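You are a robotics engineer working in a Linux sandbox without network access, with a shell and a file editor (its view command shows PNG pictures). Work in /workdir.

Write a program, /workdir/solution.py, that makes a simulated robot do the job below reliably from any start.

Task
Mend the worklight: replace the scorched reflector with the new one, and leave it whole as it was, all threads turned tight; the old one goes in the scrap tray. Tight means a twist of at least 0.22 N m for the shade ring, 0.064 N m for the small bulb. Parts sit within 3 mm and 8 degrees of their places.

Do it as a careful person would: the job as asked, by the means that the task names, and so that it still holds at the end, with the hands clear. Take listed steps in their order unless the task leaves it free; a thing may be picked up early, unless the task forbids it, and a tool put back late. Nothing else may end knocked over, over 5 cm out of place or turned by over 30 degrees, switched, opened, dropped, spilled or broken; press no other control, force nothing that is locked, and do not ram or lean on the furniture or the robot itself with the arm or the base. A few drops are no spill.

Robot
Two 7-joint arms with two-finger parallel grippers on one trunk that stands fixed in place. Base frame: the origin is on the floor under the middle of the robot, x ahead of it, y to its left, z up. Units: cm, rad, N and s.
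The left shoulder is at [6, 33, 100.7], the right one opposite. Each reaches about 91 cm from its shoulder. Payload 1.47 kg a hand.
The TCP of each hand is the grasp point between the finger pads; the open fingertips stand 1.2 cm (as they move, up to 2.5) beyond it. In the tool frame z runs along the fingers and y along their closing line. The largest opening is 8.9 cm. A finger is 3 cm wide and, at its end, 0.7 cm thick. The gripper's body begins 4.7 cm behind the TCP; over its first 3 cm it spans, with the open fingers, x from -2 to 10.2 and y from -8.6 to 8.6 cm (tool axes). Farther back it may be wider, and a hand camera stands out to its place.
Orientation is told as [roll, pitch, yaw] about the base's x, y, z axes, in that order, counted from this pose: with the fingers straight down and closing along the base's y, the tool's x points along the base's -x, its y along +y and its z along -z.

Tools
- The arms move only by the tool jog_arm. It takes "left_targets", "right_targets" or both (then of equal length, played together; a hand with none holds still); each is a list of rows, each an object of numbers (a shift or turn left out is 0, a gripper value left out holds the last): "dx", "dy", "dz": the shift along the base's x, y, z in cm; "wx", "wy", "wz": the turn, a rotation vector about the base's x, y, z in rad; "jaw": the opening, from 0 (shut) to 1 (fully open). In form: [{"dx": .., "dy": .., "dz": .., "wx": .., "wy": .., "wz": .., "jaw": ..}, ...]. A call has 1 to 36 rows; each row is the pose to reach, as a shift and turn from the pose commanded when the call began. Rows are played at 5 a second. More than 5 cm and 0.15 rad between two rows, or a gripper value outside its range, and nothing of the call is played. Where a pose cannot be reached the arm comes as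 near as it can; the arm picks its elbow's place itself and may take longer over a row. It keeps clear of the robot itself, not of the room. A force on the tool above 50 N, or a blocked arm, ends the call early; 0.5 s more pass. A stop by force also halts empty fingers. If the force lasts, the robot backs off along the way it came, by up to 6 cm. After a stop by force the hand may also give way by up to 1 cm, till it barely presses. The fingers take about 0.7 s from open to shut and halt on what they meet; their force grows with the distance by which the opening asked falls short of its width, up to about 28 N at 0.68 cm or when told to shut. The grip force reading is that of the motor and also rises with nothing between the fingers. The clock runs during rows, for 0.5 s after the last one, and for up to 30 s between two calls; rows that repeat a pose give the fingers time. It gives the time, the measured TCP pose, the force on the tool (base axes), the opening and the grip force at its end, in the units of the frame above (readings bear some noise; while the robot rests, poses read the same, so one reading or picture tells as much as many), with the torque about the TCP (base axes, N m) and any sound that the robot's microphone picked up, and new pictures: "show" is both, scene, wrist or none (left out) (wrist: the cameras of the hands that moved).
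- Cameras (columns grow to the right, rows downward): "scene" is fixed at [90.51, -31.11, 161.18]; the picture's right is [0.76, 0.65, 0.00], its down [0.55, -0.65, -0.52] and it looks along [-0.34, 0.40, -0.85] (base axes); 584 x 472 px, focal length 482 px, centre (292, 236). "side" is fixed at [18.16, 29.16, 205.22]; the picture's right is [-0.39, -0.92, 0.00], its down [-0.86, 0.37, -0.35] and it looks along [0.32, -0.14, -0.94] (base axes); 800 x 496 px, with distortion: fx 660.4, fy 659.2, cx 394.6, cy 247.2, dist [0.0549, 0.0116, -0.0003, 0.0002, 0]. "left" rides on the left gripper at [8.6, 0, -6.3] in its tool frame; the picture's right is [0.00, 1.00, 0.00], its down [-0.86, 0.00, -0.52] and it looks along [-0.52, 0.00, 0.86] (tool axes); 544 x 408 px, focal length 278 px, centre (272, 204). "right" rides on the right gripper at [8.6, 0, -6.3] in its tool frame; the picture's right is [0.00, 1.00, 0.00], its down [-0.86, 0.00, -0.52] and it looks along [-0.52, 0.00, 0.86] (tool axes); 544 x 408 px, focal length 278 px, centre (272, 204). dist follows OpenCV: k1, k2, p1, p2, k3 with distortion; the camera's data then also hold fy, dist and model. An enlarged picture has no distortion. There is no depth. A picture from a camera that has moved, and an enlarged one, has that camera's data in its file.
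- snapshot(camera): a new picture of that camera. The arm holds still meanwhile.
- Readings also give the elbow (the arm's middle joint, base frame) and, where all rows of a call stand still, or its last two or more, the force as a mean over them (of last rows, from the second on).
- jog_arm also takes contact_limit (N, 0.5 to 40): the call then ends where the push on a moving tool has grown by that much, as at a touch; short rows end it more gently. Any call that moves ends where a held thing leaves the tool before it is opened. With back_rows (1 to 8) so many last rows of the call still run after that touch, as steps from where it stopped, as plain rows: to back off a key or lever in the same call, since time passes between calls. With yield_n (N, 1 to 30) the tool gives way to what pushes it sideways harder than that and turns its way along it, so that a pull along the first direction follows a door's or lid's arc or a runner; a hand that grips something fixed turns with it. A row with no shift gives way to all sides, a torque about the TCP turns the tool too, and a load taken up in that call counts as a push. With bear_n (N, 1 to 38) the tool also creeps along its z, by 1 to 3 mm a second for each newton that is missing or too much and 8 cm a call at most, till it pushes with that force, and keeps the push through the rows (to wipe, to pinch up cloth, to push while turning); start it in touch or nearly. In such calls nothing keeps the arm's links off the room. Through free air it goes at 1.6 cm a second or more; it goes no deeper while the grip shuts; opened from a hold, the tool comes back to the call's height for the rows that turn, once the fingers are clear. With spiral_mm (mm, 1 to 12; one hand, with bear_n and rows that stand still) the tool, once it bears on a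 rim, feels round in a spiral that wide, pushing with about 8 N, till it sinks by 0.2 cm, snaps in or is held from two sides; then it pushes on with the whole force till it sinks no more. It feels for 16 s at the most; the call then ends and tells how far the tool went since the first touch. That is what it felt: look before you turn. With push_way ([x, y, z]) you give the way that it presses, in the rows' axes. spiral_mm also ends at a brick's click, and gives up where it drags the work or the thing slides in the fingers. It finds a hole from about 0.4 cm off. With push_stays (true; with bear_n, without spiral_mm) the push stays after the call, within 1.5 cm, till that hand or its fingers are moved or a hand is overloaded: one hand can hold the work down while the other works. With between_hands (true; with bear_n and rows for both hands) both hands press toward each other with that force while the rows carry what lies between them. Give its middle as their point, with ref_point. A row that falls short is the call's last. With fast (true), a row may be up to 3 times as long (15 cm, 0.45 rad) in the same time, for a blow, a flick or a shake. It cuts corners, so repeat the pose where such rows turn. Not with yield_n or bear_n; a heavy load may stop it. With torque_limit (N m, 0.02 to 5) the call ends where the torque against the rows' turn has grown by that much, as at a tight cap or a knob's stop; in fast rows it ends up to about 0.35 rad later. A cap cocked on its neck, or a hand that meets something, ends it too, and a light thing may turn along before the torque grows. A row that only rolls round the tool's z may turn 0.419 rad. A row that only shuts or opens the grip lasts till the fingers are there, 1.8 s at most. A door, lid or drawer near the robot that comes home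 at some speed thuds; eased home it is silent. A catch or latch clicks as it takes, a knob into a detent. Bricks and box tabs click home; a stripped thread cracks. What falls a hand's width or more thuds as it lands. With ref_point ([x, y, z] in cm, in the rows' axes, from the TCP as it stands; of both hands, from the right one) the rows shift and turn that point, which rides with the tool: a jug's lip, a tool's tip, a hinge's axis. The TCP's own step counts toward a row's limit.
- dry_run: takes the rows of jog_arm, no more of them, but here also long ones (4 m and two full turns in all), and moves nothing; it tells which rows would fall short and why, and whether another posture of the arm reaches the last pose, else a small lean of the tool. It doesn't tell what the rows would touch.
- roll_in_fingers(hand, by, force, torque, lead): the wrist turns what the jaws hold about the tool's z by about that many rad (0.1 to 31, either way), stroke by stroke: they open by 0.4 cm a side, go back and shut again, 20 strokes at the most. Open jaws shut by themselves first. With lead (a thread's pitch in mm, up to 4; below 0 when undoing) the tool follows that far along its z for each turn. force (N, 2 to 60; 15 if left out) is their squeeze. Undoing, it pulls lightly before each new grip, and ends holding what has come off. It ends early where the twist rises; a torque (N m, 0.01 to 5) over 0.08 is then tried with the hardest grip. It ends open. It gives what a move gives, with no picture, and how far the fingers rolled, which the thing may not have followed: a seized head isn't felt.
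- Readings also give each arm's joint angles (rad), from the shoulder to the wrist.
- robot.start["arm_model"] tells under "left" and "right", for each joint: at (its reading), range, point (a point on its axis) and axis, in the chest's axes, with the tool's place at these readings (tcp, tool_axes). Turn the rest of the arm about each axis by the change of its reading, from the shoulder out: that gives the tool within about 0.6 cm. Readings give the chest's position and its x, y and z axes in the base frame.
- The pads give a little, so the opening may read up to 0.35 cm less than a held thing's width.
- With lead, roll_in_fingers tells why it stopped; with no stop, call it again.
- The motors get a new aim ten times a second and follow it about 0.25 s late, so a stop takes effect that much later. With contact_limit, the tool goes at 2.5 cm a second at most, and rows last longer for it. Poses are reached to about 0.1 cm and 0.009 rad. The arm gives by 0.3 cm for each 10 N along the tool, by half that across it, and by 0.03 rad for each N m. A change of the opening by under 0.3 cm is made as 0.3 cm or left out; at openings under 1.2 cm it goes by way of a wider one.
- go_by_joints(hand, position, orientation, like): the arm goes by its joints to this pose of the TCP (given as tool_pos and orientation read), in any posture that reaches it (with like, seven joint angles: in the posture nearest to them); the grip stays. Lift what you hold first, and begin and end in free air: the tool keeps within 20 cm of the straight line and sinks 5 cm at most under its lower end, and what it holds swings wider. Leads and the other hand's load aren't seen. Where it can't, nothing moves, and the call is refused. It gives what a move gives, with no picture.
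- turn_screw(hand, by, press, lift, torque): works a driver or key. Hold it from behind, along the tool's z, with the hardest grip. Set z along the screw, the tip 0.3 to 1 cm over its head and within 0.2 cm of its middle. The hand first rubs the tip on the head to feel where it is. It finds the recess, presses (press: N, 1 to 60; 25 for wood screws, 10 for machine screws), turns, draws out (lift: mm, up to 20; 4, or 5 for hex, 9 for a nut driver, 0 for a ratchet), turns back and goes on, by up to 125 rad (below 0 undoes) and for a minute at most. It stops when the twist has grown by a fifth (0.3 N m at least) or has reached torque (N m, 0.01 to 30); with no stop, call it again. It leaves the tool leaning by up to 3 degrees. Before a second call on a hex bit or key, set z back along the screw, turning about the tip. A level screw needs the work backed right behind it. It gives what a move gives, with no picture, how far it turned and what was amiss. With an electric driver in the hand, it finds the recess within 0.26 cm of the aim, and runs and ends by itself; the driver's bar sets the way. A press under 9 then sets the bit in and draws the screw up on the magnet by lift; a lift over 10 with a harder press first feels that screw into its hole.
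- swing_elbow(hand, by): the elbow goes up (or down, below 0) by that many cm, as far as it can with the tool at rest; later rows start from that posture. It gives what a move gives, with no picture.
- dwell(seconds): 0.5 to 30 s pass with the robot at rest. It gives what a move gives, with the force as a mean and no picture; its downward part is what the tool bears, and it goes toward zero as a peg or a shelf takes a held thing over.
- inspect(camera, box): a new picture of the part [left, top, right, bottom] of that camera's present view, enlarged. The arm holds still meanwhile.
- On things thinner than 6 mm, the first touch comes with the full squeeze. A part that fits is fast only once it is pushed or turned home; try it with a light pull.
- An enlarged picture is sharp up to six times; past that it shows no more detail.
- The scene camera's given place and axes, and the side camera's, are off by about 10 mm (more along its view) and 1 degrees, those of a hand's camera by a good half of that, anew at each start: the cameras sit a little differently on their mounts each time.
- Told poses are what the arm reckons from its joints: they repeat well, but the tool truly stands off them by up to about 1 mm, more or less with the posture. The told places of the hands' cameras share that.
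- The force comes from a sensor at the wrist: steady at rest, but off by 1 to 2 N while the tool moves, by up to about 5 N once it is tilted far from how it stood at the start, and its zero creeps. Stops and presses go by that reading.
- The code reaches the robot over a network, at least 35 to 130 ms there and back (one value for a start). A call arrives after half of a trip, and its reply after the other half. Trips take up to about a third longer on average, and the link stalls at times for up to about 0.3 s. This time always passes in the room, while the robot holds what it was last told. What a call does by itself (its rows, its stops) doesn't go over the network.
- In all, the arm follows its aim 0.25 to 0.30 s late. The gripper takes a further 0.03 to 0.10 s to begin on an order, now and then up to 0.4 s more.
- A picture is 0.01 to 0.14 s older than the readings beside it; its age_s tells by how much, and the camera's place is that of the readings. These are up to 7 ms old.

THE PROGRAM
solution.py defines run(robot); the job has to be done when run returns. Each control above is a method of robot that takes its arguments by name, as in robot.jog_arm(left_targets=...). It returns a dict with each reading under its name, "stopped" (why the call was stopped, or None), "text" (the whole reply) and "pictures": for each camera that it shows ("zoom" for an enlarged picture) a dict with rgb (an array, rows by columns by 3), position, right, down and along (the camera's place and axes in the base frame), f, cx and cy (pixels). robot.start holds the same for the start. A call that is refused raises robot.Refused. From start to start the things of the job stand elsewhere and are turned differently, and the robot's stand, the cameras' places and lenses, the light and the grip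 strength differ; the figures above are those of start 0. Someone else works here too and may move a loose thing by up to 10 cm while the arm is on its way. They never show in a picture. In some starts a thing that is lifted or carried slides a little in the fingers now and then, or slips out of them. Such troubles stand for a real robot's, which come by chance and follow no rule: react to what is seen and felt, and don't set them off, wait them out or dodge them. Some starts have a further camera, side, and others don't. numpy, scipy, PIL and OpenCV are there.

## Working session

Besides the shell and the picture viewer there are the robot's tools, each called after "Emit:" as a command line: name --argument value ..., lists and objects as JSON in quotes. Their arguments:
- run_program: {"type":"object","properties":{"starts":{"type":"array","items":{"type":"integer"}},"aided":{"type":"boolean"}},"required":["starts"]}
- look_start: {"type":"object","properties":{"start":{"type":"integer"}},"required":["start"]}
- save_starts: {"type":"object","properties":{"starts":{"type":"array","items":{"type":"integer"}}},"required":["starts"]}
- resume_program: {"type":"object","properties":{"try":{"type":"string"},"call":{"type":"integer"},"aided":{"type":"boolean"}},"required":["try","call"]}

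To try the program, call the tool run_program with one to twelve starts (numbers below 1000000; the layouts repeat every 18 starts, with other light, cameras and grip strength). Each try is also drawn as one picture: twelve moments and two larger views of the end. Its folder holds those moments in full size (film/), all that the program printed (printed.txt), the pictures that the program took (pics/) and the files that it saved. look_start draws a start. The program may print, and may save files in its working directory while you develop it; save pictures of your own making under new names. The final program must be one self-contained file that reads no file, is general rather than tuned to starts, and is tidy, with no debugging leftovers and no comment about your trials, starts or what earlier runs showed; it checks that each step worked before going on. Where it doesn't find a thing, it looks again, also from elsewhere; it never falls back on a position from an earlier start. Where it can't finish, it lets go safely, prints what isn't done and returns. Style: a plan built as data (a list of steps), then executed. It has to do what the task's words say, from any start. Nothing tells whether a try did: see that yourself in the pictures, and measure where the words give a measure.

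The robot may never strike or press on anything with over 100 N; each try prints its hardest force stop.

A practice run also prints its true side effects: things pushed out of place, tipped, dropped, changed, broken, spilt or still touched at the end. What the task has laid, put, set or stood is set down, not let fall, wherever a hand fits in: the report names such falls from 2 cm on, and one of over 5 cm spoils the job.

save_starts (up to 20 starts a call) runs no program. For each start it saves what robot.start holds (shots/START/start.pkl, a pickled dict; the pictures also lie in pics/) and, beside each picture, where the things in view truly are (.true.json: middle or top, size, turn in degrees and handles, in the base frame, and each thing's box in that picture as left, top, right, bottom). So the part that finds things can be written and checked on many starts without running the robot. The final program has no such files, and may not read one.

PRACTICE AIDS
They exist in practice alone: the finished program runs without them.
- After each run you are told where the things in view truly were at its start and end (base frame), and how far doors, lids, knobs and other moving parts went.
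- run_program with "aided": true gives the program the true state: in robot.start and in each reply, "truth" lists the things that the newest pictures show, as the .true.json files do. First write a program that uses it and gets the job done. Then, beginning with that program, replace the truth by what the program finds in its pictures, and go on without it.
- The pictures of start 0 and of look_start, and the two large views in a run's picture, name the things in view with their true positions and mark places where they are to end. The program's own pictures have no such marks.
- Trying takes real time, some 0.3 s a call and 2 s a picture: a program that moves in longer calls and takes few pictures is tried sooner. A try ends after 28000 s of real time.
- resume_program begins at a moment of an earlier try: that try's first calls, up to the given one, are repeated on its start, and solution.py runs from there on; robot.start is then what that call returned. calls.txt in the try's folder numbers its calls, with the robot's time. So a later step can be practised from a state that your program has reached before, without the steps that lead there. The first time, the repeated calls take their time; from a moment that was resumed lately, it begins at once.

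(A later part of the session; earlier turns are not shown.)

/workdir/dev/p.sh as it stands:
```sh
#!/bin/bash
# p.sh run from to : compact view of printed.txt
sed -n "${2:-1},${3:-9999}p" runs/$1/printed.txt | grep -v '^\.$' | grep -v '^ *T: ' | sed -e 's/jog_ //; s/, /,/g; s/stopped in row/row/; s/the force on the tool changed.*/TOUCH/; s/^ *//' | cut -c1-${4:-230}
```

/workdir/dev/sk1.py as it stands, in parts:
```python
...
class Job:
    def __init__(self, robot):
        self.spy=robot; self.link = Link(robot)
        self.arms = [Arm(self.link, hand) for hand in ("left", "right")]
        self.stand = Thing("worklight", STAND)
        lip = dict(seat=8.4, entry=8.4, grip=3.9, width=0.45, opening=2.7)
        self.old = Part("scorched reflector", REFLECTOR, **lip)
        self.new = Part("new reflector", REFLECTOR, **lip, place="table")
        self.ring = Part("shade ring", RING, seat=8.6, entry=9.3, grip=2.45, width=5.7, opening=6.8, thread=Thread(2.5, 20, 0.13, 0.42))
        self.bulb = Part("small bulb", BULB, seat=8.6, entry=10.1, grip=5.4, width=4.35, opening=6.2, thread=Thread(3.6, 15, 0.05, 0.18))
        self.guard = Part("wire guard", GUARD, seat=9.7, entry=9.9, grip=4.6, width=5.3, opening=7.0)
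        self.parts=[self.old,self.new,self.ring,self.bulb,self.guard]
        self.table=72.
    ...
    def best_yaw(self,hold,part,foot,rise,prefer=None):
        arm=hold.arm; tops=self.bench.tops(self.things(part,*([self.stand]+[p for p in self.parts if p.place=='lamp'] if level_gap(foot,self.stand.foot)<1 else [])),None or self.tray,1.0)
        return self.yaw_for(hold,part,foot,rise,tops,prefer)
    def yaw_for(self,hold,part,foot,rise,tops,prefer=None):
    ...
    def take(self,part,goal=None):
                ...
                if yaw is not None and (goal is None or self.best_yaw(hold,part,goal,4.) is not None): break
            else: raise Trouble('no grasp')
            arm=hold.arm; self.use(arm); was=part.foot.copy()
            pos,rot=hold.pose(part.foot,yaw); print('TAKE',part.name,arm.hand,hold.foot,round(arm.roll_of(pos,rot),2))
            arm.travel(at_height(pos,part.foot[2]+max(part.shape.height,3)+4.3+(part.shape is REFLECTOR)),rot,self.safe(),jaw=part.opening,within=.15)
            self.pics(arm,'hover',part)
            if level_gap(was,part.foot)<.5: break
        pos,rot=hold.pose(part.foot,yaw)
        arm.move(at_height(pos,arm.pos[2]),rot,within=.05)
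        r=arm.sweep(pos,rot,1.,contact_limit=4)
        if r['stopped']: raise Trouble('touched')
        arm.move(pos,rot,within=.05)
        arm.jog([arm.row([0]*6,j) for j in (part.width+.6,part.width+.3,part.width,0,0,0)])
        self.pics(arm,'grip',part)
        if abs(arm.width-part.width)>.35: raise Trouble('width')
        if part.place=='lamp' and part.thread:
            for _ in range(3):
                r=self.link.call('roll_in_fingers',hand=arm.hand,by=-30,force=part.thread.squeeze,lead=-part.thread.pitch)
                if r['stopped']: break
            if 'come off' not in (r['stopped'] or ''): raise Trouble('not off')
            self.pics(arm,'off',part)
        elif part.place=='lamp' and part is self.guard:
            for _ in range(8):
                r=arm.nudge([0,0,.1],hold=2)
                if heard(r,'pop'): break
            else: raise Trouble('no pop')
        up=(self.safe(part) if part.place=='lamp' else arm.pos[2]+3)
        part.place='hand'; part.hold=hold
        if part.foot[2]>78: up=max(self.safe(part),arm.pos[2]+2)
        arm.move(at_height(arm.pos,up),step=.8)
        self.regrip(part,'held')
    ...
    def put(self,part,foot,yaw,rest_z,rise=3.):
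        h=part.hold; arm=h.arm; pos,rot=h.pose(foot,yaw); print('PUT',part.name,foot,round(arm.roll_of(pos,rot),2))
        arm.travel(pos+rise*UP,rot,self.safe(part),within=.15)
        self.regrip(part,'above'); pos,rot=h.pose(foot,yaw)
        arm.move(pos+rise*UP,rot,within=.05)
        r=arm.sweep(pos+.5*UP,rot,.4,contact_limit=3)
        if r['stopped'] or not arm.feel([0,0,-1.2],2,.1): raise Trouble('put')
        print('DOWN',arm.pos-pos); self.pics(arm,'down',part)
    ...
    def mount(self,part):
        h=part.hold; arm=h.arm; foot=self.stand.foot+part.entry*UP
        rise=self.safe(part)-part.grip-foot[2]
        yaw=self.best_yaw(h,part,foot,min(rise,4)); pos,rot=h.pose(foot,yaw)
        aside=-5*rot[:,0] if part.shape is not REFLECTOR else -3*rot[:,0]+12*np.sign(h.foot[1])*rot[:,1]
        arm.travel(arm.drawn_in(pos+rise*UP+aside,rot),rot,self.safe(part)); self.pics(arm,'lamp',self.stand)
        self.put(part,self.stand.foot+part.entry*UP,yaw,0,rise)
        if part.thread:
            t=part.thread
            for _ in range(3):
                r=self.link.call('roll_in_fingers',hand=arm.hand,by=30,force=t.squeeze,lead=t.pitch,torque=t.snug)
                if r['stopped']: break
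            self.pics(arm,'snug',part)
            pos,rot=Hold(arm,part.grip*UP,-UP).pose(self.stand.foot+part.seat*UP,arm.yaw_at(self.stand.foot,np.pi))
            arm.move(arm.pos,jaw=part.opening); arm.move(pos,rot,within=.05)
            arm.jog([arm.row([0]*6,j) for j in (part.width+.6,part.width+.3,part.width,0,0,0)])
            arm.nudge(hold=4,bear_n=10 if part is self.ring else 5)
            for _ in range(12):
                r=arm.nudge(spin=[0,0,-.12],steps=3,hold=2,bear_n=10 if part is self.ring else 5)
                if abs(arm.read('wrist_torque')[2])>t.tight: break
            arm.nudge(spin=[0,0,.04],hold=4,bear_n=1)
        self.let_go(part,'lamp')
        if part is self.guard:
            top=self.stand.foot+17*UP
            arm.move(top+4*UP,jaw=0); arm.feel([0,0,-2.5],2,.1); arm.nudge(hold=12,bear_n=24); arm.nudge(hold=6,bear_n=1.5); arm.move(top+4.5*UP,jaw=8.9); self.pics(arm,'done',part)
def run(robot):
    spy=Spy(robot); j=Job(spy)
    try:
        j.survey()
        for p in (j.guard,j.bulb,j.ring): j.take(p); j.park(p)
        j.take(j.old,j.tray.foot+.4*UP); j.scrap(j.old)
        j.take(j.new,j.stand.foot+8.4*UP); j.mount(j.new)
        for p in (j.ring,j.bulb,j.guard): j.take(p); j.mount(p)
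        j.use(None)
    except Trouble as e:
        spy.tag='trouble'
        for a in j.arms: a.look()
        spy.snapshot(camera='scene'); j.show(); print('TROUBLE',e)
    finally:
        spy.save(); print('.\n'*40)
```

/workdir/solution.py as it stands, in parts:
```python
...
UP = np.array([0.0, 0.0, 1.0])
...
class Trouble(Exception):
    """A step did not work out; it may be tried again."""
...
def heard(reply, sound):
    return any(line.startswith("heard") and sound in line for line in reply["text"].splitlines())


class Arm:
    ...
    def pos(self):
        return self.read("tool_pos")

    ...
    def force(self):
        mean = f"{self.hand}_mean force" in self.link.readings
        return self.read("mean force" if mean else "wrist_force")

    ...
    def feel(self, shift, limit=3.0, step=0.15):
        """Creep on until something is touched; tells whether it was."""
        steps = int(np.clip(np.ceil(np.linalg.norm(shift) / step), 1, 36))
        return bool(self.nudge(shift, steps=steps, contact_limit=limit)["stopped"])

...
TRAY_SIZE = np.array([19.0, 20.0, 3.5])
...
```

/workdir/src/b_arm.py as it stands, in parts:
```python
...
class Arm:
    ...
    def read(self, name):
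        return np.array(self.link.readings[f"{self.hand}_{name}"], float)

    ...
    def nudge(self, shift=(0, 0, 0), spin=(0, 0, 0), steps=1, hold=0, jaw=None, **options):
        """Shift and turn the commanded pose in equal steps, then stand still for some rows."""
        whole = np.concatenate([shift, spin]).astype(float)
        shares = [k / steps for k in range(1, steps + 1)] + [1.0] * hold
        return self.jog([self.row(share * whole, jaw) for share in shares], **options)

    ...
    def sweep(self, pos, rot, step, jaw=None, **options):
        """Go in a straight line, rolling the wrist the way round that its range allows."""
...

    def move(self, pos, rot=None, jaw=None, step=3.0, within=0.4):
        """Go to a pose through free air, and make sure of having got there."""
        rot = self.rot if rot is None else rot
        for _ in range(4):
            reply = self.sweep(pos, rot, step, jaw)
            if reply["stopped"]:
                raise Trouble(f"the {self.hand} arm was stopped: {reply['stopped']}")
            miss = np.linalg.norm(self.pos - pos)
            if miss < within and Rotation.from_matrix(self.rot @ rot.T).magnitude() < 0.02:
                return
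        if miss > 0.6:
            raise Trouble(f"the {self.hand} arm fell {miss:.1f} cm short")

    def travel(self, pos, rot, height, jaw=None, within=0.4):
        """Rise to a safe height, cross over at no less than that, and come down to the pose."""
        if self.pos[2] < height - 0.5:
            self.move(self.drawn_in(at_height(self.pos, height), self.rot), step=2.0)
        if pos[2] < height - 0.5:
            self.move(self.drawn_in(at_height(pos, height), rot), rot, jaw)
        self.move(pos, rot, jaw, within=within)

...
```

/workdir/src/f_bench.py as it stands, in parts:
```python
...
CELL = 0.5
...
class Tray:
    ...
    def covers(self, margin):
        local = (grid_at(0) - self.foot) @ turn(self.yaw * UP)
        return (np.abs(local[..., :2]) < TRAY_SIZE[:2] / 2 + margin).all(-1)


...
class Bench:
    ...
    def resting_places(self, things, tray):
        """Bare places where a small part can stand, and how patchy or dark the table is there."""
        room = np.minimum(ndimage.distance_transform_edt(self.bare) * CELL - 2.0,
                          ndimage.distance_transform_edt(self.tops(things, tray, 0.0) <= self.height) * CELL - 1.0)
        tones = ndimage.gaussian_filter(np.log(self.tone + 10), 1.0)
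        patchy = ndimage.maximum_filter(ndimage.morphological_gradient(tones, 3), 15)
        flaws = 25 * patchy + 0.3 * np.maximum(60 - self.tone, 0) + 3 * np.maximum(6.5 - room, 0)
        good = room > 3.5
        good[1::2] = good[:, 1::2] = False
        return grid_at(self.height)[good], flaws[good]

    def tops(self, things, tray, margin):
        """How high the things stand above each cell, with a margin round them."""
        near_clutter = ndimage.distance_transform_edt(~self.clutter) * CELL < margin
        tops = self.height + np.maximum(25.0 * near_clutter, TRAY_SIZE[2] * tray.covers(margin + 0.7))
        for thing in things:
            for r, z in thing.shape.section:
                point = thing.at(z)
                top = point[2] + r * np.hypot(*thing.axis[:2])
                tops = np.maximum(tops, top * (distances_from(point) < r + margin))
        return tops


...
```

Emit:
run_program --starts '[18]' --aided true

```text
start 18: the program ran to its end; ended at 35 s after 31 calls; force stops 0; side effects: none; picture: runs/020_start18/film.png
truly, at the start (base frame, cm): worklight middle [60.0, 11.2, 77.3], turned -48.0 degrees; new reflector middle [60.3, 31.2, 73.5], turned 154.0 degrees; shade ring middle [60.0, 11.2, 81.5], turned -48.0 degrees; small bulb middle [60.0, 11.2, 84.3], turned -48.0 degrees; wire guard middle [60.0, 11.2, 85.4], turned -48.0 degrees; scorched reflector middle [60.0, 11.2, 81.9], turned -48.0 degrees; scrap tray top [65.6, -11.7, 72.4], turned -102.0 degrees; scrap tray middle [65.6, -11.7, 73.7], turned -102.0 degrees
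truly, at the end (base frame, cm): worklight middle [60.0, 11.2, 77.3], turned -48.0 degrees; new reflector middle [60.3, 31.2, 73.5], turned 154.0 degrees; shade ring middle [60.0, 11.2, 81.5], turned -48.0 degrees; small bulb middle [60.0, 11.2, 84.3], turned -48.0 degrees; wire guard middle [60.0, 11.2, 85.4], turned -48.0 degrees; scorched reflector middle [60.0, 11.2, 81.9], turned -48.0 degrees; scrap tray top [65.6, -11.7, 72.4], turned -102.0 degrees; orange tester screwdriver middle [78.0, 35.1, 72.6], turned -12.0 degrees; white plug middle [82.2, 32.9, 74.0], turned 161.0 degrees; white plug middle [82.8, 29.1, 73.3], turned -151.0 degrees; white plug middle [84.7, 25.0, 73.7], turned 85.0 degrees; three-way socket block middle [78.6, 47.4, 73.0], turned -171.0 degrees; steel colander middle [87.5, 30.6, 76.3], turned -117.0 degrees; white plug middle [86.5, 35.7, 73.4], turned 137.0 degrees; white plug middle [88.7, 32.2, 74.3], turned -72.0 degrees; white plug middle [86.2, 47.0, 76.6], turned 109.0 degrees
[0.05 0.   0.  ] err [-0.08 -0.03  0.  ] [-5.  3.] [ 2. -2.  0.  1. -2. -4. -1.]
[0.1 0.  0. ] err [-0.12 -0.03  0.13] [-5.  3.] [ 2. -3.  0.  0. -4.  0.  0.]
[0.15 0.   0.  ] err [-0.08  0.04  0.1 ] [-5.  1.] [-4.  0.  3. -4. -2.  2. -1.]
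[0.35 0.   0.  ] err [-0.1  -0.01  0.  ] [-5.  1.] [-12.   7.   9. -13.   3.   3.  -3.]
[0.3 0.  0. ] err [-0.05 -0.01  0.02] [-5.  1.] [-11.   7.   9. -11.   3.   3.  -3.]
[0.25 0.   0.  ] err [-0.   -0.01  0.02] [-5.  1.] [-11.   7.   9. -11.   3.   3.  -3.]
[0.2 0.  0. ] err [-0.11  0.05  0.14] [-5.  3.] [-5.  0.  3. -6. -2.  2. -1.]
[0. 0. 0.] err [-0.04  0.05  0.09] [-5.  3.] [ 2. -5.  0.  3. -5. -4.  0.]
[0. 0. 0.] err [-0.05  0.05  0.07] [-5.  1.] [ 2. -5.  2.  3. -5. -2.  0.]
[0.   0.05 0.  ] err [-0.05 -0.    0.07] [-5.  1.] [ 2. -5.  2.  3. -5. -2.  0.]
[0.  0.1 0. ] err [-0.05 -0.05  0.07] [-5.  3.] [ 2. -5.  2.  3. -5. -2.  0.]
[0.   0.15 0.  ] err [-0.1  -0.03  0.08] [-5.  3.] [ 2. -7.  0.  5. -7. -4. -1.]
[0.   0.35 0.  ] err [-0.07 -0.06  0.07] [-5.  1.] [-4. -7.  2.  3. -5. -4. -5.]
[0.  0.3 0. ] err [-0.07 -0.01  0.07] [-5.  3.] [-2. -7.  0.  3. -7. -4. -5.]
[0.   0.25 0.  ] err [-0.07  0.04  0.07] [-5.  3.] [-2. -7.  0.  3. -7. -4. -5.]
[0.  0.2 0. ] err [-0.02  0.02  0.07] [-5.  1.] [-4. -5.  3.  1. -5. -2. -3.]
[0. 0. 0.] err [-0.04 -0.03  0.07] [-5.  1.] [ 0. -5.  3.  1. -5. -2.  2.]
[0. 0. 0.] err [-0.04 -0.02  0.07] [-5.  3.] [ 0. -5.  3.  1. -5. -2.  2.]
[ 0.  0. -1.] err [-0.08 -0.03  0.06] [-5.  1.] [ -5.   2.  15.  20.   3. -26.  -5.]
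[ 0.  0. -2.] err [-0.07  0.04  0.08] [-5.  3.] [-12.  11.  28.  36.  14. -51. -12.]
[ 0.   0.  -2.2] err [-0.11  0.02  0.06] [-5.  1.] [-12.  12.  29.  40.  16. -54. -14.]
[ 0.   0.  -2.4] err [-0.11 -0.02  0.07] [-5.  1.] [-14.  14.  33.  43.  17. -60. -14.]
[ 0.   0.  -2.3] err [-0.1  -0.    0.08] [-5.  3.] [-14.  12.  31.  41.  16. -58. -14.]
[ 0.   0.  -2.2] err [-0.12 -0.01  0.09] [-5.  3.] [-12.  12.  31.  40.  16. -54. -12.]
[ 0.   0.  -1.2] err [-0.06  0.03  0.11] [-5.  3.] [ -9.   0.  22.  24.   0. -33.  -3.]
[ 0.   0.  -1.3] err [-0.07 -0.01  0.09] [-5.  1.] [-11.   0.  24.  26.   2. -35.  -3.]
[ 0.   0.  -1.8] err [-0.04 -0.06  0.07] [-5.  1.] [ -4.  18.  15.  31.  21. -42. -15.]
[ 0.   0.  -2.3] err [-0.05 -0.03  0.02] [-5.  1.] [ -9.  23.  22.  38.  28. -53. -19.]
[ 0.   0.  -2.8] err [-0.11  0.02  0.07] [-5.  1.] [-11.  26.  28.  48.  31. -65. -24.]
```

```bash
cd /workdir && python3 - <<'E'
s=open('src/f_bench.py').read()
s=s.replace("""        tops = self.height + np.maximum(25.0 * near_clutter, TRAY_SIZE[2] * tray.covers(margin + 0.7))
""","""        tray_walls = tray.covers(margin + 0.7) & ~tray.covers(-1.3)
        tops = self.height + np.maximum(25.0 * near_clutter, TRAY_SIZE[2] * tray_walls)
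""")
s=s.replace("""        room = np.minimum(ndimage.distance_transform_edt(self.bare) * CELL - 2.0,
                          ndimage.distance_transform_edt(self.tops(things, tray, 0.0) <= self.height) * CELL - 1.0)
""","""        vacant = (self.tops(things, tray, 0.0) <= self.height) & ~tray.covers(0.0)
        room = np.minimum(ndimage.distance_transform_edt(self.bare) * CELL - 2.0,
                          ndimage.distance_transform_edt(vacant) * CELL - 1.0)
""")
open('src/f_bench.py','w').write(s)
s=open('src/b_arm.py').read()
a=s.index("    def move(self"); b=s.index("    def travel(")
s=s[:a]+'''    def move(self, pos, rot=None, jaw=None, step=3.0, within=0.4):
        """Go to a pose through free air, and make sure of having got there."""
        rot = self.rot if rot is None else rot
        reply = self.sweep(pos, rot, step, jaw)
        for _ in range(3):
            miss, twist = pos - self.pos, Rotation.from_matrix(rot @ self.rot.T).as_rotvec()
            if reply["stopped"] or np.linalg.norm(miss) + 8 * np.linalg.norm(twist) < within + 0.05:
                break
            reply = self.sweep(pos, rot, step) if np.linalg.norm(miss) > 0.3 else self.nudge(0.6 * miss, 0.6 * twist)
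        if reply["stopped"]:
            raise Trouble(f"the {self.hand} arm was stopped: {reply['stopped']}")
        if np.linalg.norm(pos - self.pos) > 0.6:
            raise Trouble(f"the {self.hand} arm fell short")

'''+s[b:]
open('src/b_arm.py','w').write(s)
s=open('dev/sk1.py').read()
s=s.replace("within=.05","within=.08").replace("opening=2.7","opening=2.2")
s=s.replace("        arm=hold.arm\n        yaws=","        arm=hold.arm\n        yaws=")
s=s.replace("self.stand.foot+part.entry*UP,yaw,0,rise","self.stand.foot+part.entry*UP,yaw,0,rise")
open('dev/sk1.py','w').write(s)
E
cat src/*.py dev/log.py dev/sk1.py > solution.py
```

```text
(no output)
```

Emit:
run_program --starts '[18,23]' --aided true

```text
start 18: the program ran to its end; ended at 621 s after 307 calls; force stops 0; side effects: none; picture: runs/021_start18/film.png
truly, at the start (base frame, cm): worklight middle [60.0, 11.2, 77.3], turned -48.0 degrees; new reflector middle [60.3, 31.2, 73.5], turned 154.0 degrees; shade ring middle [60.0, 11.2, 81.5], turned -48.0 degrees; small bulb middle [60.0, 11.2, 84.3], turned -48.0 degrees; wire guard middle [60.0, 11.2, 85.4], turned -48.0 degrees; scorched reflector middle [60.0, 11.2, 81.9], turned -48.0 degrees; scrap tray top [65.6, -11.7, 72.4], turned -102.0 degrees; scrap tray middle [65.6, -11.7, 73.7], turned -102.0 degrees
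truly, at the end (base frame, cm): worklight middle [59.9, 11.2, 77.3], turned -48.0 degrees; new reflector middle [60.0, 11.2, 81.9], turned 135.0 degrees; shade ring middle [59.9, 11.2, 81.5], turned 123.0 degrees; small bulb middle [59.9, 11.2, 84.3], turned 130.0 degrees; wire guard middle [59.9, 11.2, 85.4], turned -48.0 degrees; scorched reflector middle [66.5, -11.5, 73.9], turned 7.0 degrees
truly, parts that move: pliers handle turns from 0 (shut) to 36 (open) degrees: 0 at the start, 0 to 0 on the way, 0 at the end; outlet switch turns from -12 (shut) to 12 (open) degrees: -12 at the start, -12 to -12 on the way, -12 at the end
lt 0 
   #289 jog_ l t594 [59.89, 11.21, 94.03] [0.0, 0.009, 2.757] F [-0.3, -0.2, -0.4] T 0.0 w 5.41 j7 0.052  
   #290 jog_ l t595 [60.04, 11.29, 93.96] [0.002, -0.003, 2.76] F [0.0, -0.1, 0.0] T 0.0 w 5.41 j7 0.049  
   #291 jog_ l t599 [59.89, 11.22, 87.03] [0.0, 0.007, 2.758] F [-0.8, -0.1, 0.0] T 0.0 w 5.41 j7 0.065 {'contact_limit': 3} 
   #292 jog_ l t601 [59.99, 11.26, 86.53] [0.0, 0.007, 2.758] F [0.0, 0.1, 0.6] T 0.01 w 5.41 j7 0.065 {'contact_limit': 2} ['stopped in row 7 (left hand): the force on the tool changed by as much as was asked; the commanded pose now li']
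DOWN [ 0.02  0.02 -0.01]
      T: worklig [59.9 11.2 72. ] y-48 t0 | scorche [ 66.5 -11.5  72.4] y7 t0 | new ref [60.  11.2 80.4] y135 t0 | shade r [59.9  11.2  80.55] y123 t0 | small b [59.9 11.2 80.6] y130 t0 | wire gu [59.9  11.2  81.85] y-48 t0
   #295 jog_ l t603 [59.98, 11.24, 86.53] [0.0, 0.006, 2.757] F [-0.22, 0.01, 0.46] T 0.01 w 6.97 j7 0.065  
   #296 jog_ l t604 [59.92, 11.2, 93.43] [0.0, 0.007, 2.758] F [-0.3, -0.1, 0.0] T 0.01 w 6.97 j7 0.052  
      T: worklig [59.9 11.2 72. ] y-48 t0 | scorche [ 66.5 -11.5  72.4] y7 t0 | new ref [60.  11.2 80.4] y135 t0 | shade r [59.9  11.2  80.55] y123 t0 | small b [59.9 11.2 80.6] y130 t0 | wire gu [59.9  11.2  81.85] y-48 t0
   #299 jog_ l t605 [59.9, 11.27, 93.02] [0.0, 0.005, 2.758] F [-0.4, 0.0, 0.5] T 0.01 w 0.0 j7 0.052  
   #300 jog_ l t609 [59.93, 11.2, 91.46] [0.0, 0.003, 2.758] F [0.2, 0.0, 0.8] T 0.01 w 0.0 j7 0.056 {'contact_limit': 2} ['stopped in row 18 (left hand): the force on the tool changed by as much as was asked; the commanded pose now l']
   #301 jog_ l t612 [60.07, 11.17, 91.32] [-0.002, 0.01, 2.758] F [-7.28, 3.24, 20.93] T -0.01 w 0.0 j7 0.056 {'bear_n': 24} ['heard: snap']
   #302 jog_ l t614 [59.9, 11.24, 91.34] [0.0, 0.004, 2.758] F [-0.98, 0.33, 4.93] T 0.0 w 0.0 j7 0.054 {'bear_n': 1.5} 
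   #303 jog_ l t616 [59.92, 11.21, 93.5] [0.0, 0.007, 2.758] F [0.0, -0.1, 0.4] T 0.0 w 8.89 j7 0.052  
      T: worklig [59.9 11.2 72. ] y-48 t0 | scorche [ 66.5 -11.5  72.4] y7 t0 | new ref [60.  11.2 80.4] y135 t0 | shade r [59.9  11.2  80.55] y123 t0 | small b [59.9 11.2 80.6] y130 t0 | wire gu [59.9  11.2  81.75] y-48 t0
   #306 jog_ l t617 [59.92, 11.2, 98.0] [0.0, 0.007, 2.758] F [-0.2, -0.1, 0.1] T 0.0 w 8.89 j7 0.047  
   #307 jog_ l t621 [35.99, 39.98, 105.91] [0.002, -0.002, 3.138] F [-0.2, -0.4, 0.5] T 0.0 w 8.89 j7 -0.164  
.
.
.
.
.
.
.
.
.
.
.
.
.
.
.
.
.
.
.
.
.
.
.
.
.
.
.
.
.
.
.
.
.
.
.
.
.
.
.
.

start 23: the program ran to its end; ended at 89 s after 60 calls; force stops 0; side effects: lamp guard is still touched; picture: runs/021_start23/film.png
truly, at the start (base frame, cm): worklight middle [72.0, 12.3, 77.3], turned -86.0 degrees; new reflector middle [69.6, 35.8, 73.5], turned 103.0 degrees; shade ring middle [72.0, 12.3, 81.5], turned -86.0 degrees; small bulb middle [72.0, 12.3, 84.3], turned -86.0 degrees; wire guard middle [72.0, 12.3, 85.4], turned -86.0 degrees; scorched reflector middle [72.0, 12.3, 81.9], turned -86.0 degrees; scrap tray top [73.0, -31.3, 72.4], turned -91.0 degrees
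truly, at the end (base frame, cm): worklight middle [72.0, 12.3, 77.3], turned -86.0 degrees; new reflector middle [69.6, 35.8, 73.5], turned 103.0 degrees; shade ring middle [72.0, 12.3, 81.5], turned -86.0 degrees; small bulb middle [72.0, 12.3, 84.3], turned -86.0 degrees; wire guard middle [72.0, 12.2, 86.1], turned -86.0 degrees; scorched reflector middle [72.0, 12.3, 81.9], turned -86.0 degrees; scrap tray top [73.0, -31.3, 72.4], turned -91.0 degrees; orange tester screwdriver middle [88.0, 25.1, 72.6], turned -12.0 degrees; white plug middle [92.2, 22.9, 74.0], turned 161.0 degrees; white plug middle [94.7, 15.0, 73.7], turned 85.0 degrees; white plug middle [92.8, 19.1, 73.3], turned -151.0 degrees; steel colander middle [97.5, 20.6, 76.3], turned -117.0 degrees; white plug middle [98.5, 14.2, 73.7], turned -82.0 degrees; white plug middle [96.5, 25.7, 73.4], turned 137.0 degrees; white plug middle [99.3, 18.7, 73.3], turned 150.0 degrees; white plug middle [98.7, 22.2, 74.3], turned -72.0 degrees
45] [-0.007, 0.003, 2.835] F [-0.1, -0.2, -0.1] T 0.0 w 6.99 j7 -0.134  
      T: worklig [72.  12.3 72. ] y-86 t0 | scorche [72.  12.3 80.4] y-86 t0 | new ref [69.6 35.8 72. ] y103 t0 | shade r [72.   12.3  80.55] y-86 t0 | small b [72.  12.3 80.6] y-86 t0 | wire gu [72.   12.3  81.75] y-86 t0
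   #41 jog_ l t70 [71.98, 12.28, 93.45] [0.0, -0.001, 2.834] F [0.0, -0.4, 0.4] T 0.0 w 6.99 j7 -0.133  
   #42 jog_ l t74 [71.95, 12.32, 86.3] [0.007, 0.003, 2.841] F [0.2, -0.4, 0.6] T 0.0 w 6.99 j7 -0.162 {'contact_limit': 4} 
   #43 jog_ l t75 [72.04, 12.4, 86.32] [0.0, -0.005, 2.835] F [0.0, 0.0, -0.4] T 0.0 w 6.99 j7 -0.162  
   #44 jog_ l t76 [72.09, 12.26, 86.36] [0.0, -0.004, 2.835] F [0.0, -0.6, 0.0] T 0.0 w 6.99 j7 -0.161  
   #45 jog_ l t76 [72.04, 12.32, 86.39] [-0.007, 0.002, 2.843] F [-0.1, -0.3, 0.1] T 0.0 w 6.99 j7 -0.154  
   #46 jog_ l t77 [72.0, 12.2, 86.38] [0.0, 0.002, 2.836] F [-0.3, -0.8, 0.2] T -0.01 w 6.99 j7 -0.161  
   #47 jog_ l t79 [71.95, 12.3, 86.38] [-0.003, 0.003, 2.838] F [0.23, 0.41, 0.16] T 0.0 w 5.32 j7 -0.161  ['heard: pop']
      T: worklig [72.  12.3 72. ] y-86 t0 | scorche [72.  12.3 80.4] y-86 t0 | new ref [69.6 35.8 72. ] y103 t0 | shade r [72.   12.3  80.55] y-86 t0 | small b [72.  12.3 80.6] y-86 t0 | wire gu [72.   12.2  81.65] y-86 t0
   #50 jog_ l t81 [71.94, 12.32, 86.44] [-0.002, 0.002, 2.838] F [-0.16, 0.17, -0.04] T 0.01 w 5.32 j7 -0.161  
   #51 jog_ l t82 [71.99, 12.32, 86.54] [-0.007, 0.002, 2.839] F [-0.27, 1.63, 0.24] T 0.0 w 5.32 j7 -0.157  
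   #52 jog_ l t83 [71.98, 12.31, 86.58] [-0.007, 0.002, 2.839] F [0.89, 2.05, -0.75] T 0.0 w 5.32 j7 -0.157  
   #53 jog_ l t84 [71.96, 12.26, 86.79] [-0.004, 0.004, 2.838] F [0.3, 1.37, -0.28] T 0.0 w 5.32 j7 -0.157  
   #54 jog_ l t86 [71.95, 12.27, 86.83] [-0.002, 0.002, 2.838] F [-0.05, 0.41, -0.89] T 0.01 w 5.32 j7 -0.157  
   #55 jog_ l t87 [71.93, 12.28, 86.94] [-0.004, 0.004, 2.838] F [-0.37, 0.15, -0.73] T 0.01 w 5.32 j7 -0.157  
   #56 jog_ l t88 [71.94, 12.27, 87.04] [-0.002, 0.004, 2.838] F [-0.06, -0.34, -0.35] T 0.0 w 5.32 j7 -0.157  
   #57 jog_ l t89 [71.92, 12.28, 87.12] [-0.002, 0.004, 2.838] F [0.12, -0.18, -0.33] T 0.0 w 5.32 j7 -0.157  
      T: worklig [72.  12.3 72. ] y-86 t0 | scorche [72.  12.3 80.4] y-86 t0 | new ref [69.6 35.8 72. ] y103 t0 | shade r [72.   12.3  80.55] y-86 t0 | small b [72.  12.3 80.6] y-86 t0 | wire gu [72.   12.2  82.45] y-86 t1
TROUBLE no pop
.
.
.
.
.
.
.
.
.
.
.
.
.
.
.
.
.
.
.
.
.
.
.
.
.
.
.
.
.
.
.
.
.
.
.
.
.
.
.
.
```

```bash
cd /workdir; dev/p.sh 021_start18 | grep -v "^#.* $" | sed -n '20,75p' | sed 's/\] \[.*\] F/] F/' | cut -c1-250
```

```text
#112 roll l t285 [60.07,11.28,84.5] F [-0.3,-0.1,0.0] T 0.0 w 5.77 j7 3.061 {'by': -30,'force': 20,'lead': -2.5} ['fingers rolled: -3.142','strokes: 2','stopped: it has come off its thread and is still held']
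HOLD [ 0.05 -0.14  2.61] was [0.   0.   2.45] tilt 1 
PUT shade ring [60. 55. 72.] 3.74
HOLD [-0.04  0.11  2.62] was [ 0.05 -0.14  2.61] tilt 0 
#125 l t298 [59.93,55.1,74.65] F [-0.2,0.1,0.4] T 0.0 w 5.77 j7 0.333 {'contact_limit': 2} ['row 7 (left hand): TOUCH
DOWN [-0.    0.    0.03]
TAKE scorched reflector left [0.   6.65 3.9 ] 3.03
HOLD [0.03 6.65 3.88] was [0.   6.65 3.9 ] tilt 0 
PUT scorched reflector [ 66.5 -11.5  72.4] 4.31
HOLD [-0.09  6.62  3.9 ] was [0.03 6.65 3.88] tilt 0 
#151 l t325 [62.99,-5.9,76.29] F [-0.7,0.0,0.9] T 0.0 w 0.57 j7 1.084 {'contact_limit': 2} ['row 8 (left hand): TOUCH
DOWN [-0.04 -0.04 -0.01]
TAKE new reflector left [0.   6.65 3.9 ] 3.02
HOLD [0.03 6.63 3.98] was [0.   6.65 3.9 ] tilt 0 
PUT new reflector [60.  11.2 80.4] 3.03
HOLD [0.07 6.63 3.98] was [0.03 6.63 3.98] tilt 0 
#182 l t355 [62.46,17.39,84.34] F [-0.3,-0.3,0.5] T -0.01 w 0.57 j7 -0.157 {'contact_limit': 2} ['row 8 (left hand): TOUCH
DOWN [ 0.04  0.02 -0.04]
TAKE shade ring left [0.   0.   2.45] 3.74
HOLD [0.07 0.11 2.4 ] was [0.   0.   2.45] tilt 0 
PUT shade ring [60.  11.2 81.3] 3.14
HOLD [0.   0.03 2.37] was [0.07 0.11 2.4 ] tilt 1 
#212 l t383 [59.98,11.27,83.78] F [-2.0,1.7,0.4] T 0.0 w 5.77 j7 -0.035 {'contact_limit': 2} ['row 5 (left hand): TOUCH
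DOWN [-0.03  0.04  0.11]
#215 roll l t453 [60.04,11.26,83.19] F [-0.05,0.02,0.13] T 0.0 w 7.15 j7 -2.03 {'by': 30,'force': 20,'lead': 2.5,'torque': 0.13} ['fingers rolled: 18.134','strokes: 8','stopped: the twist at the wrist rose to t
TAKE small bulb left [0.  0.  5.4] 3.14
HOLD [-0.    0.1   5.51] was [0.  0.  5.4] tilt 0 
PUT small bulb [59.9 11.2 82.1] 3.14
HOLD [-0.03  0.03  5.5 ] was [-0.    0.1   5.51] tilt 0 
#250 l t493 [59.97,11.28,87.0] F [2.4,0.3,-0.3] T -0.01 w 4.39 j7 0.042 {'contact_limit': 2} ['row 12 (left hand): TOUCH
DOWN [ 0.03  0.06 -0.6 ]
#253 roll l t555 [59.98,11.29,86.31] F [-0.26,-0.24,-0.04] T 0.01 w 6.37 j7 -1.728 {'by': 30,'force': 15,'lead': 3.6,'torque': 0.05} ['fingers rolled: 14.992','strokes: 7','stopped: the twist at the wrist rose to t
TAKE wire guard left [0.  0.  4.6] 0.94
HOLD [ 0.02 -0.06  4.74] was [0.  0.  4.6] tilt 0 
PUT wire guard [59.9 11.2 81.9] 3.14
HOLD [-0.05  0.06  4.64] was [ 0.02 -0.06  4.74] tilt 0 
#292 l t601 [59.99,11.26,86.53] F [0.0,0.1,0.6] T 0.01 w 5.41 j7 0.065 {'contact_limit': 2} ['row 7 (left hand): TOUCH
DOWN [ 0.02  0.02 -0.01]
#300 l t609 [59.93,11.2,91.46] F [0.2,0.0,0.8] T 0.01 w 0.0 j7 0.056 {'contact_limit': 2} ['row 18 (left hand): TOUCH
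#301 l t612 [60.07,11.17,91.32] F [-7.28,3.24,20.93] T -0.01 w 0.0 j7 0.056 {'bear_n': 24} ['heard: snap']
```

```bash
cd /workdir && dev/p.sh 021_start18 | grep -E "^#(21[5-9]|22[0-9]|25[3-9]|26[0-9]) " | cut -c1-130; python3 - <<'E'
s=open('/workdir/dev/log.py').read()
s+='''
import builtins as _b
_TR=open('trace.txt','w')
def print(*a,**k):
    _b.print(*a,file=_TR,flush=True)
    t=' '.join(map(str,a))
    if t.startswith(('!!!','TROUBLE','Not done','Done','Trying')) or '!!!' in t: _b.print(t[:200])
'''
open('/workdir/dev/log.py','w').write(s)
s=open('/workdir/dev/sk1.py').read()
s=s.replace("; print('.\\n'*40)","")
s=s.replace("""            for _ in range(8):
                r=arm.nudge([0,0,.1],hold=2)
                if heard(r,'pop'): break
            else: raise Trouble('no pop')
""","""            z0=arm.pos[2]
            for _ in range(10):
                r=arm.nudge([0,0,.12],hold=2)
                if arm.pos[2]>z0+.3 and arm.force[2]>-2: break
            else: raise Trouble('no pop')
""")
s=s.replace("if r['stopped'] or not arm.feel([0,0,-1.2],2,.1): raise Trouble('put')","if r['stopped'] or not arm.feel([0,0,-1.6],2,.1): raise Trouble('put')")
open('/workdir/dev/sk1.py','w').write(s)
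E
sed -i 's/printed.txt/trace.txt/' dev/p.sh; cat src/*.py dev/log.py dev/sk1.py > solution.py
```

```text
#215 roll l t453 [60.04,11.26,83.19] [0.01,-0.003,0.513] F [-0.05,0.02,0.13] T 0.0 w 7.15 j7 -2.03 {'by': 30,'force': 20,'lead': 2
#218 l t454 [60.04,11.26,83.18] [0.01,-0.003,0.511] F [-0.16,-0.04,0.11] T 0.0 w 6.76 j7 -2.03  
#219 l t458 [60.02,11.18,83.08] [0.002,-0.002,2.759] F [-0.5,-0.4,0.3] T 0.01 w 6.76 j7 0.037  
#220 l t461 [60.07,11.23,83.11] [0.002,0.0,2.763] F [0.99,0.15,0.39] T -0.04 w 5.8 j7 0.04  
#221 l t462 [60.07,11.23,83.11] [0.0,0.002,2.763] F [-2.56,2.93,9.33] T 0.0 w 5.8 j7 0.04 {'bear_n': 10} 
#222 l t464 [60.11,11.2,83.05] [0.002,0.007,2.656] F [-1.91,1.59,9.35] T 0.52 w 5.8 j7 -0.059 {'bear_n': 10} 
#223 l t465 [60.08,11.21,83.05] [0.0,0.002,2.674] F [2.56,1.12,1.43] T -0.23 w 5.8 j7 -0.042 {'bear_n': 1} 
#224 l t467 [59.94,11.17,83.0] [0.002,0.004,2.682] F [0.02,0.12,0.21] T 0.01 w 6.81 j7 -0.033  
#225 l t469 [59.97,11.15,87.88] [0.002,0.004,2.682] F [-0.3,-0.3,0.4] T 0.01 w 6.81 j7 -0.04  
#228 l t472 [63.98,46.11,87.04] [0.004,-0.007,-2.923] F [0.1,0.0,0.1] T 0.0 w 6.19 j7 -0.058  
#229 l t473 [64.01,45.92,83.73] [-0.007,0.0,-2.923] F [-0.3,-0.1,0.6] T 0.0 w 6.19 j7 -0.051  
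#253 roll l t555 [59.98,11.29,86.31] [0.0,0.0,0.862] F [-0.26,-0.24,-0.04] T 0.01 w 6.37 j7 -1.728 {'by': 30,'force': 15,'lead': 3
#256 l t556 [59.98,11.29,86.31] [0.0,0.0,0.862] F [-0.28,-0.24,-0.05] T 0.01 w 6.37 j7 -1.728  
#257 l t559 [59.91,11.18,86.03] [0.0,-0.004,2.758] F [-0.2,-0.5,-0.1] T 0.01 w 6.37 j7 0.049  
#258 l t561 [59.92,11.29,86.06] [-0.002,-0.004,2.76] F [-0.44,0.42,1.15] T 0.01 w 4.45 j7 0.049  
#259 l t563 [59.93,11.29,86.06] [-0.002,-0.002,2.76] F [-1.43,1.2,4.59] T 0.01 w 4.45 j7 0.049 {'bear_n': 5} 
#260 l t565 [59.92,11.29,86.05] [-0.002,0.002,2.639] F [0.08,1.23,4.76] T 0.12 w 4.45 j7 -0.063 {'bear_n': 5} 
#261 l t566 [59.94,11.29,86.05] [-0.002,0.007,2.545] F [-0.38,0.28,5.03] T 0.66 w 4.45 j7 -0.154 {'bear_n': 5} 
#262 l t568 [59.93,11.28,86.05] [-0.002,0.0,2.551] F [2.42,0.53,1.06] T -0.07 w 4.45 j7 -0.145 {'bear_n': 1} 
#263 l t569 [59.94,11.25,86.09] [0.0,-0.002,2.557] F [0.45,0.0,0.43] T 0.0 w 6.16 j7 -0.14  
#264 l t571 [59.86,11.21,92.24] [0.0,-0.002,2.557] F [-0.1,0.1,0.3] T 0.01 w 6.16 j7 -0.15  
#267 l t574 [74.01,24.02,91.75] [-0.002,0.003,0.808] F [-0.3,-0.3,0.0] T 0.01 w 6.97 j7 -2.091  
#268 l t576 [73.99,24.01,83.44] [0.002,0.003,0.81] F [0.0,-0.1,-0.2] T 0.0 w 6.97 j7 -2.066  
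```

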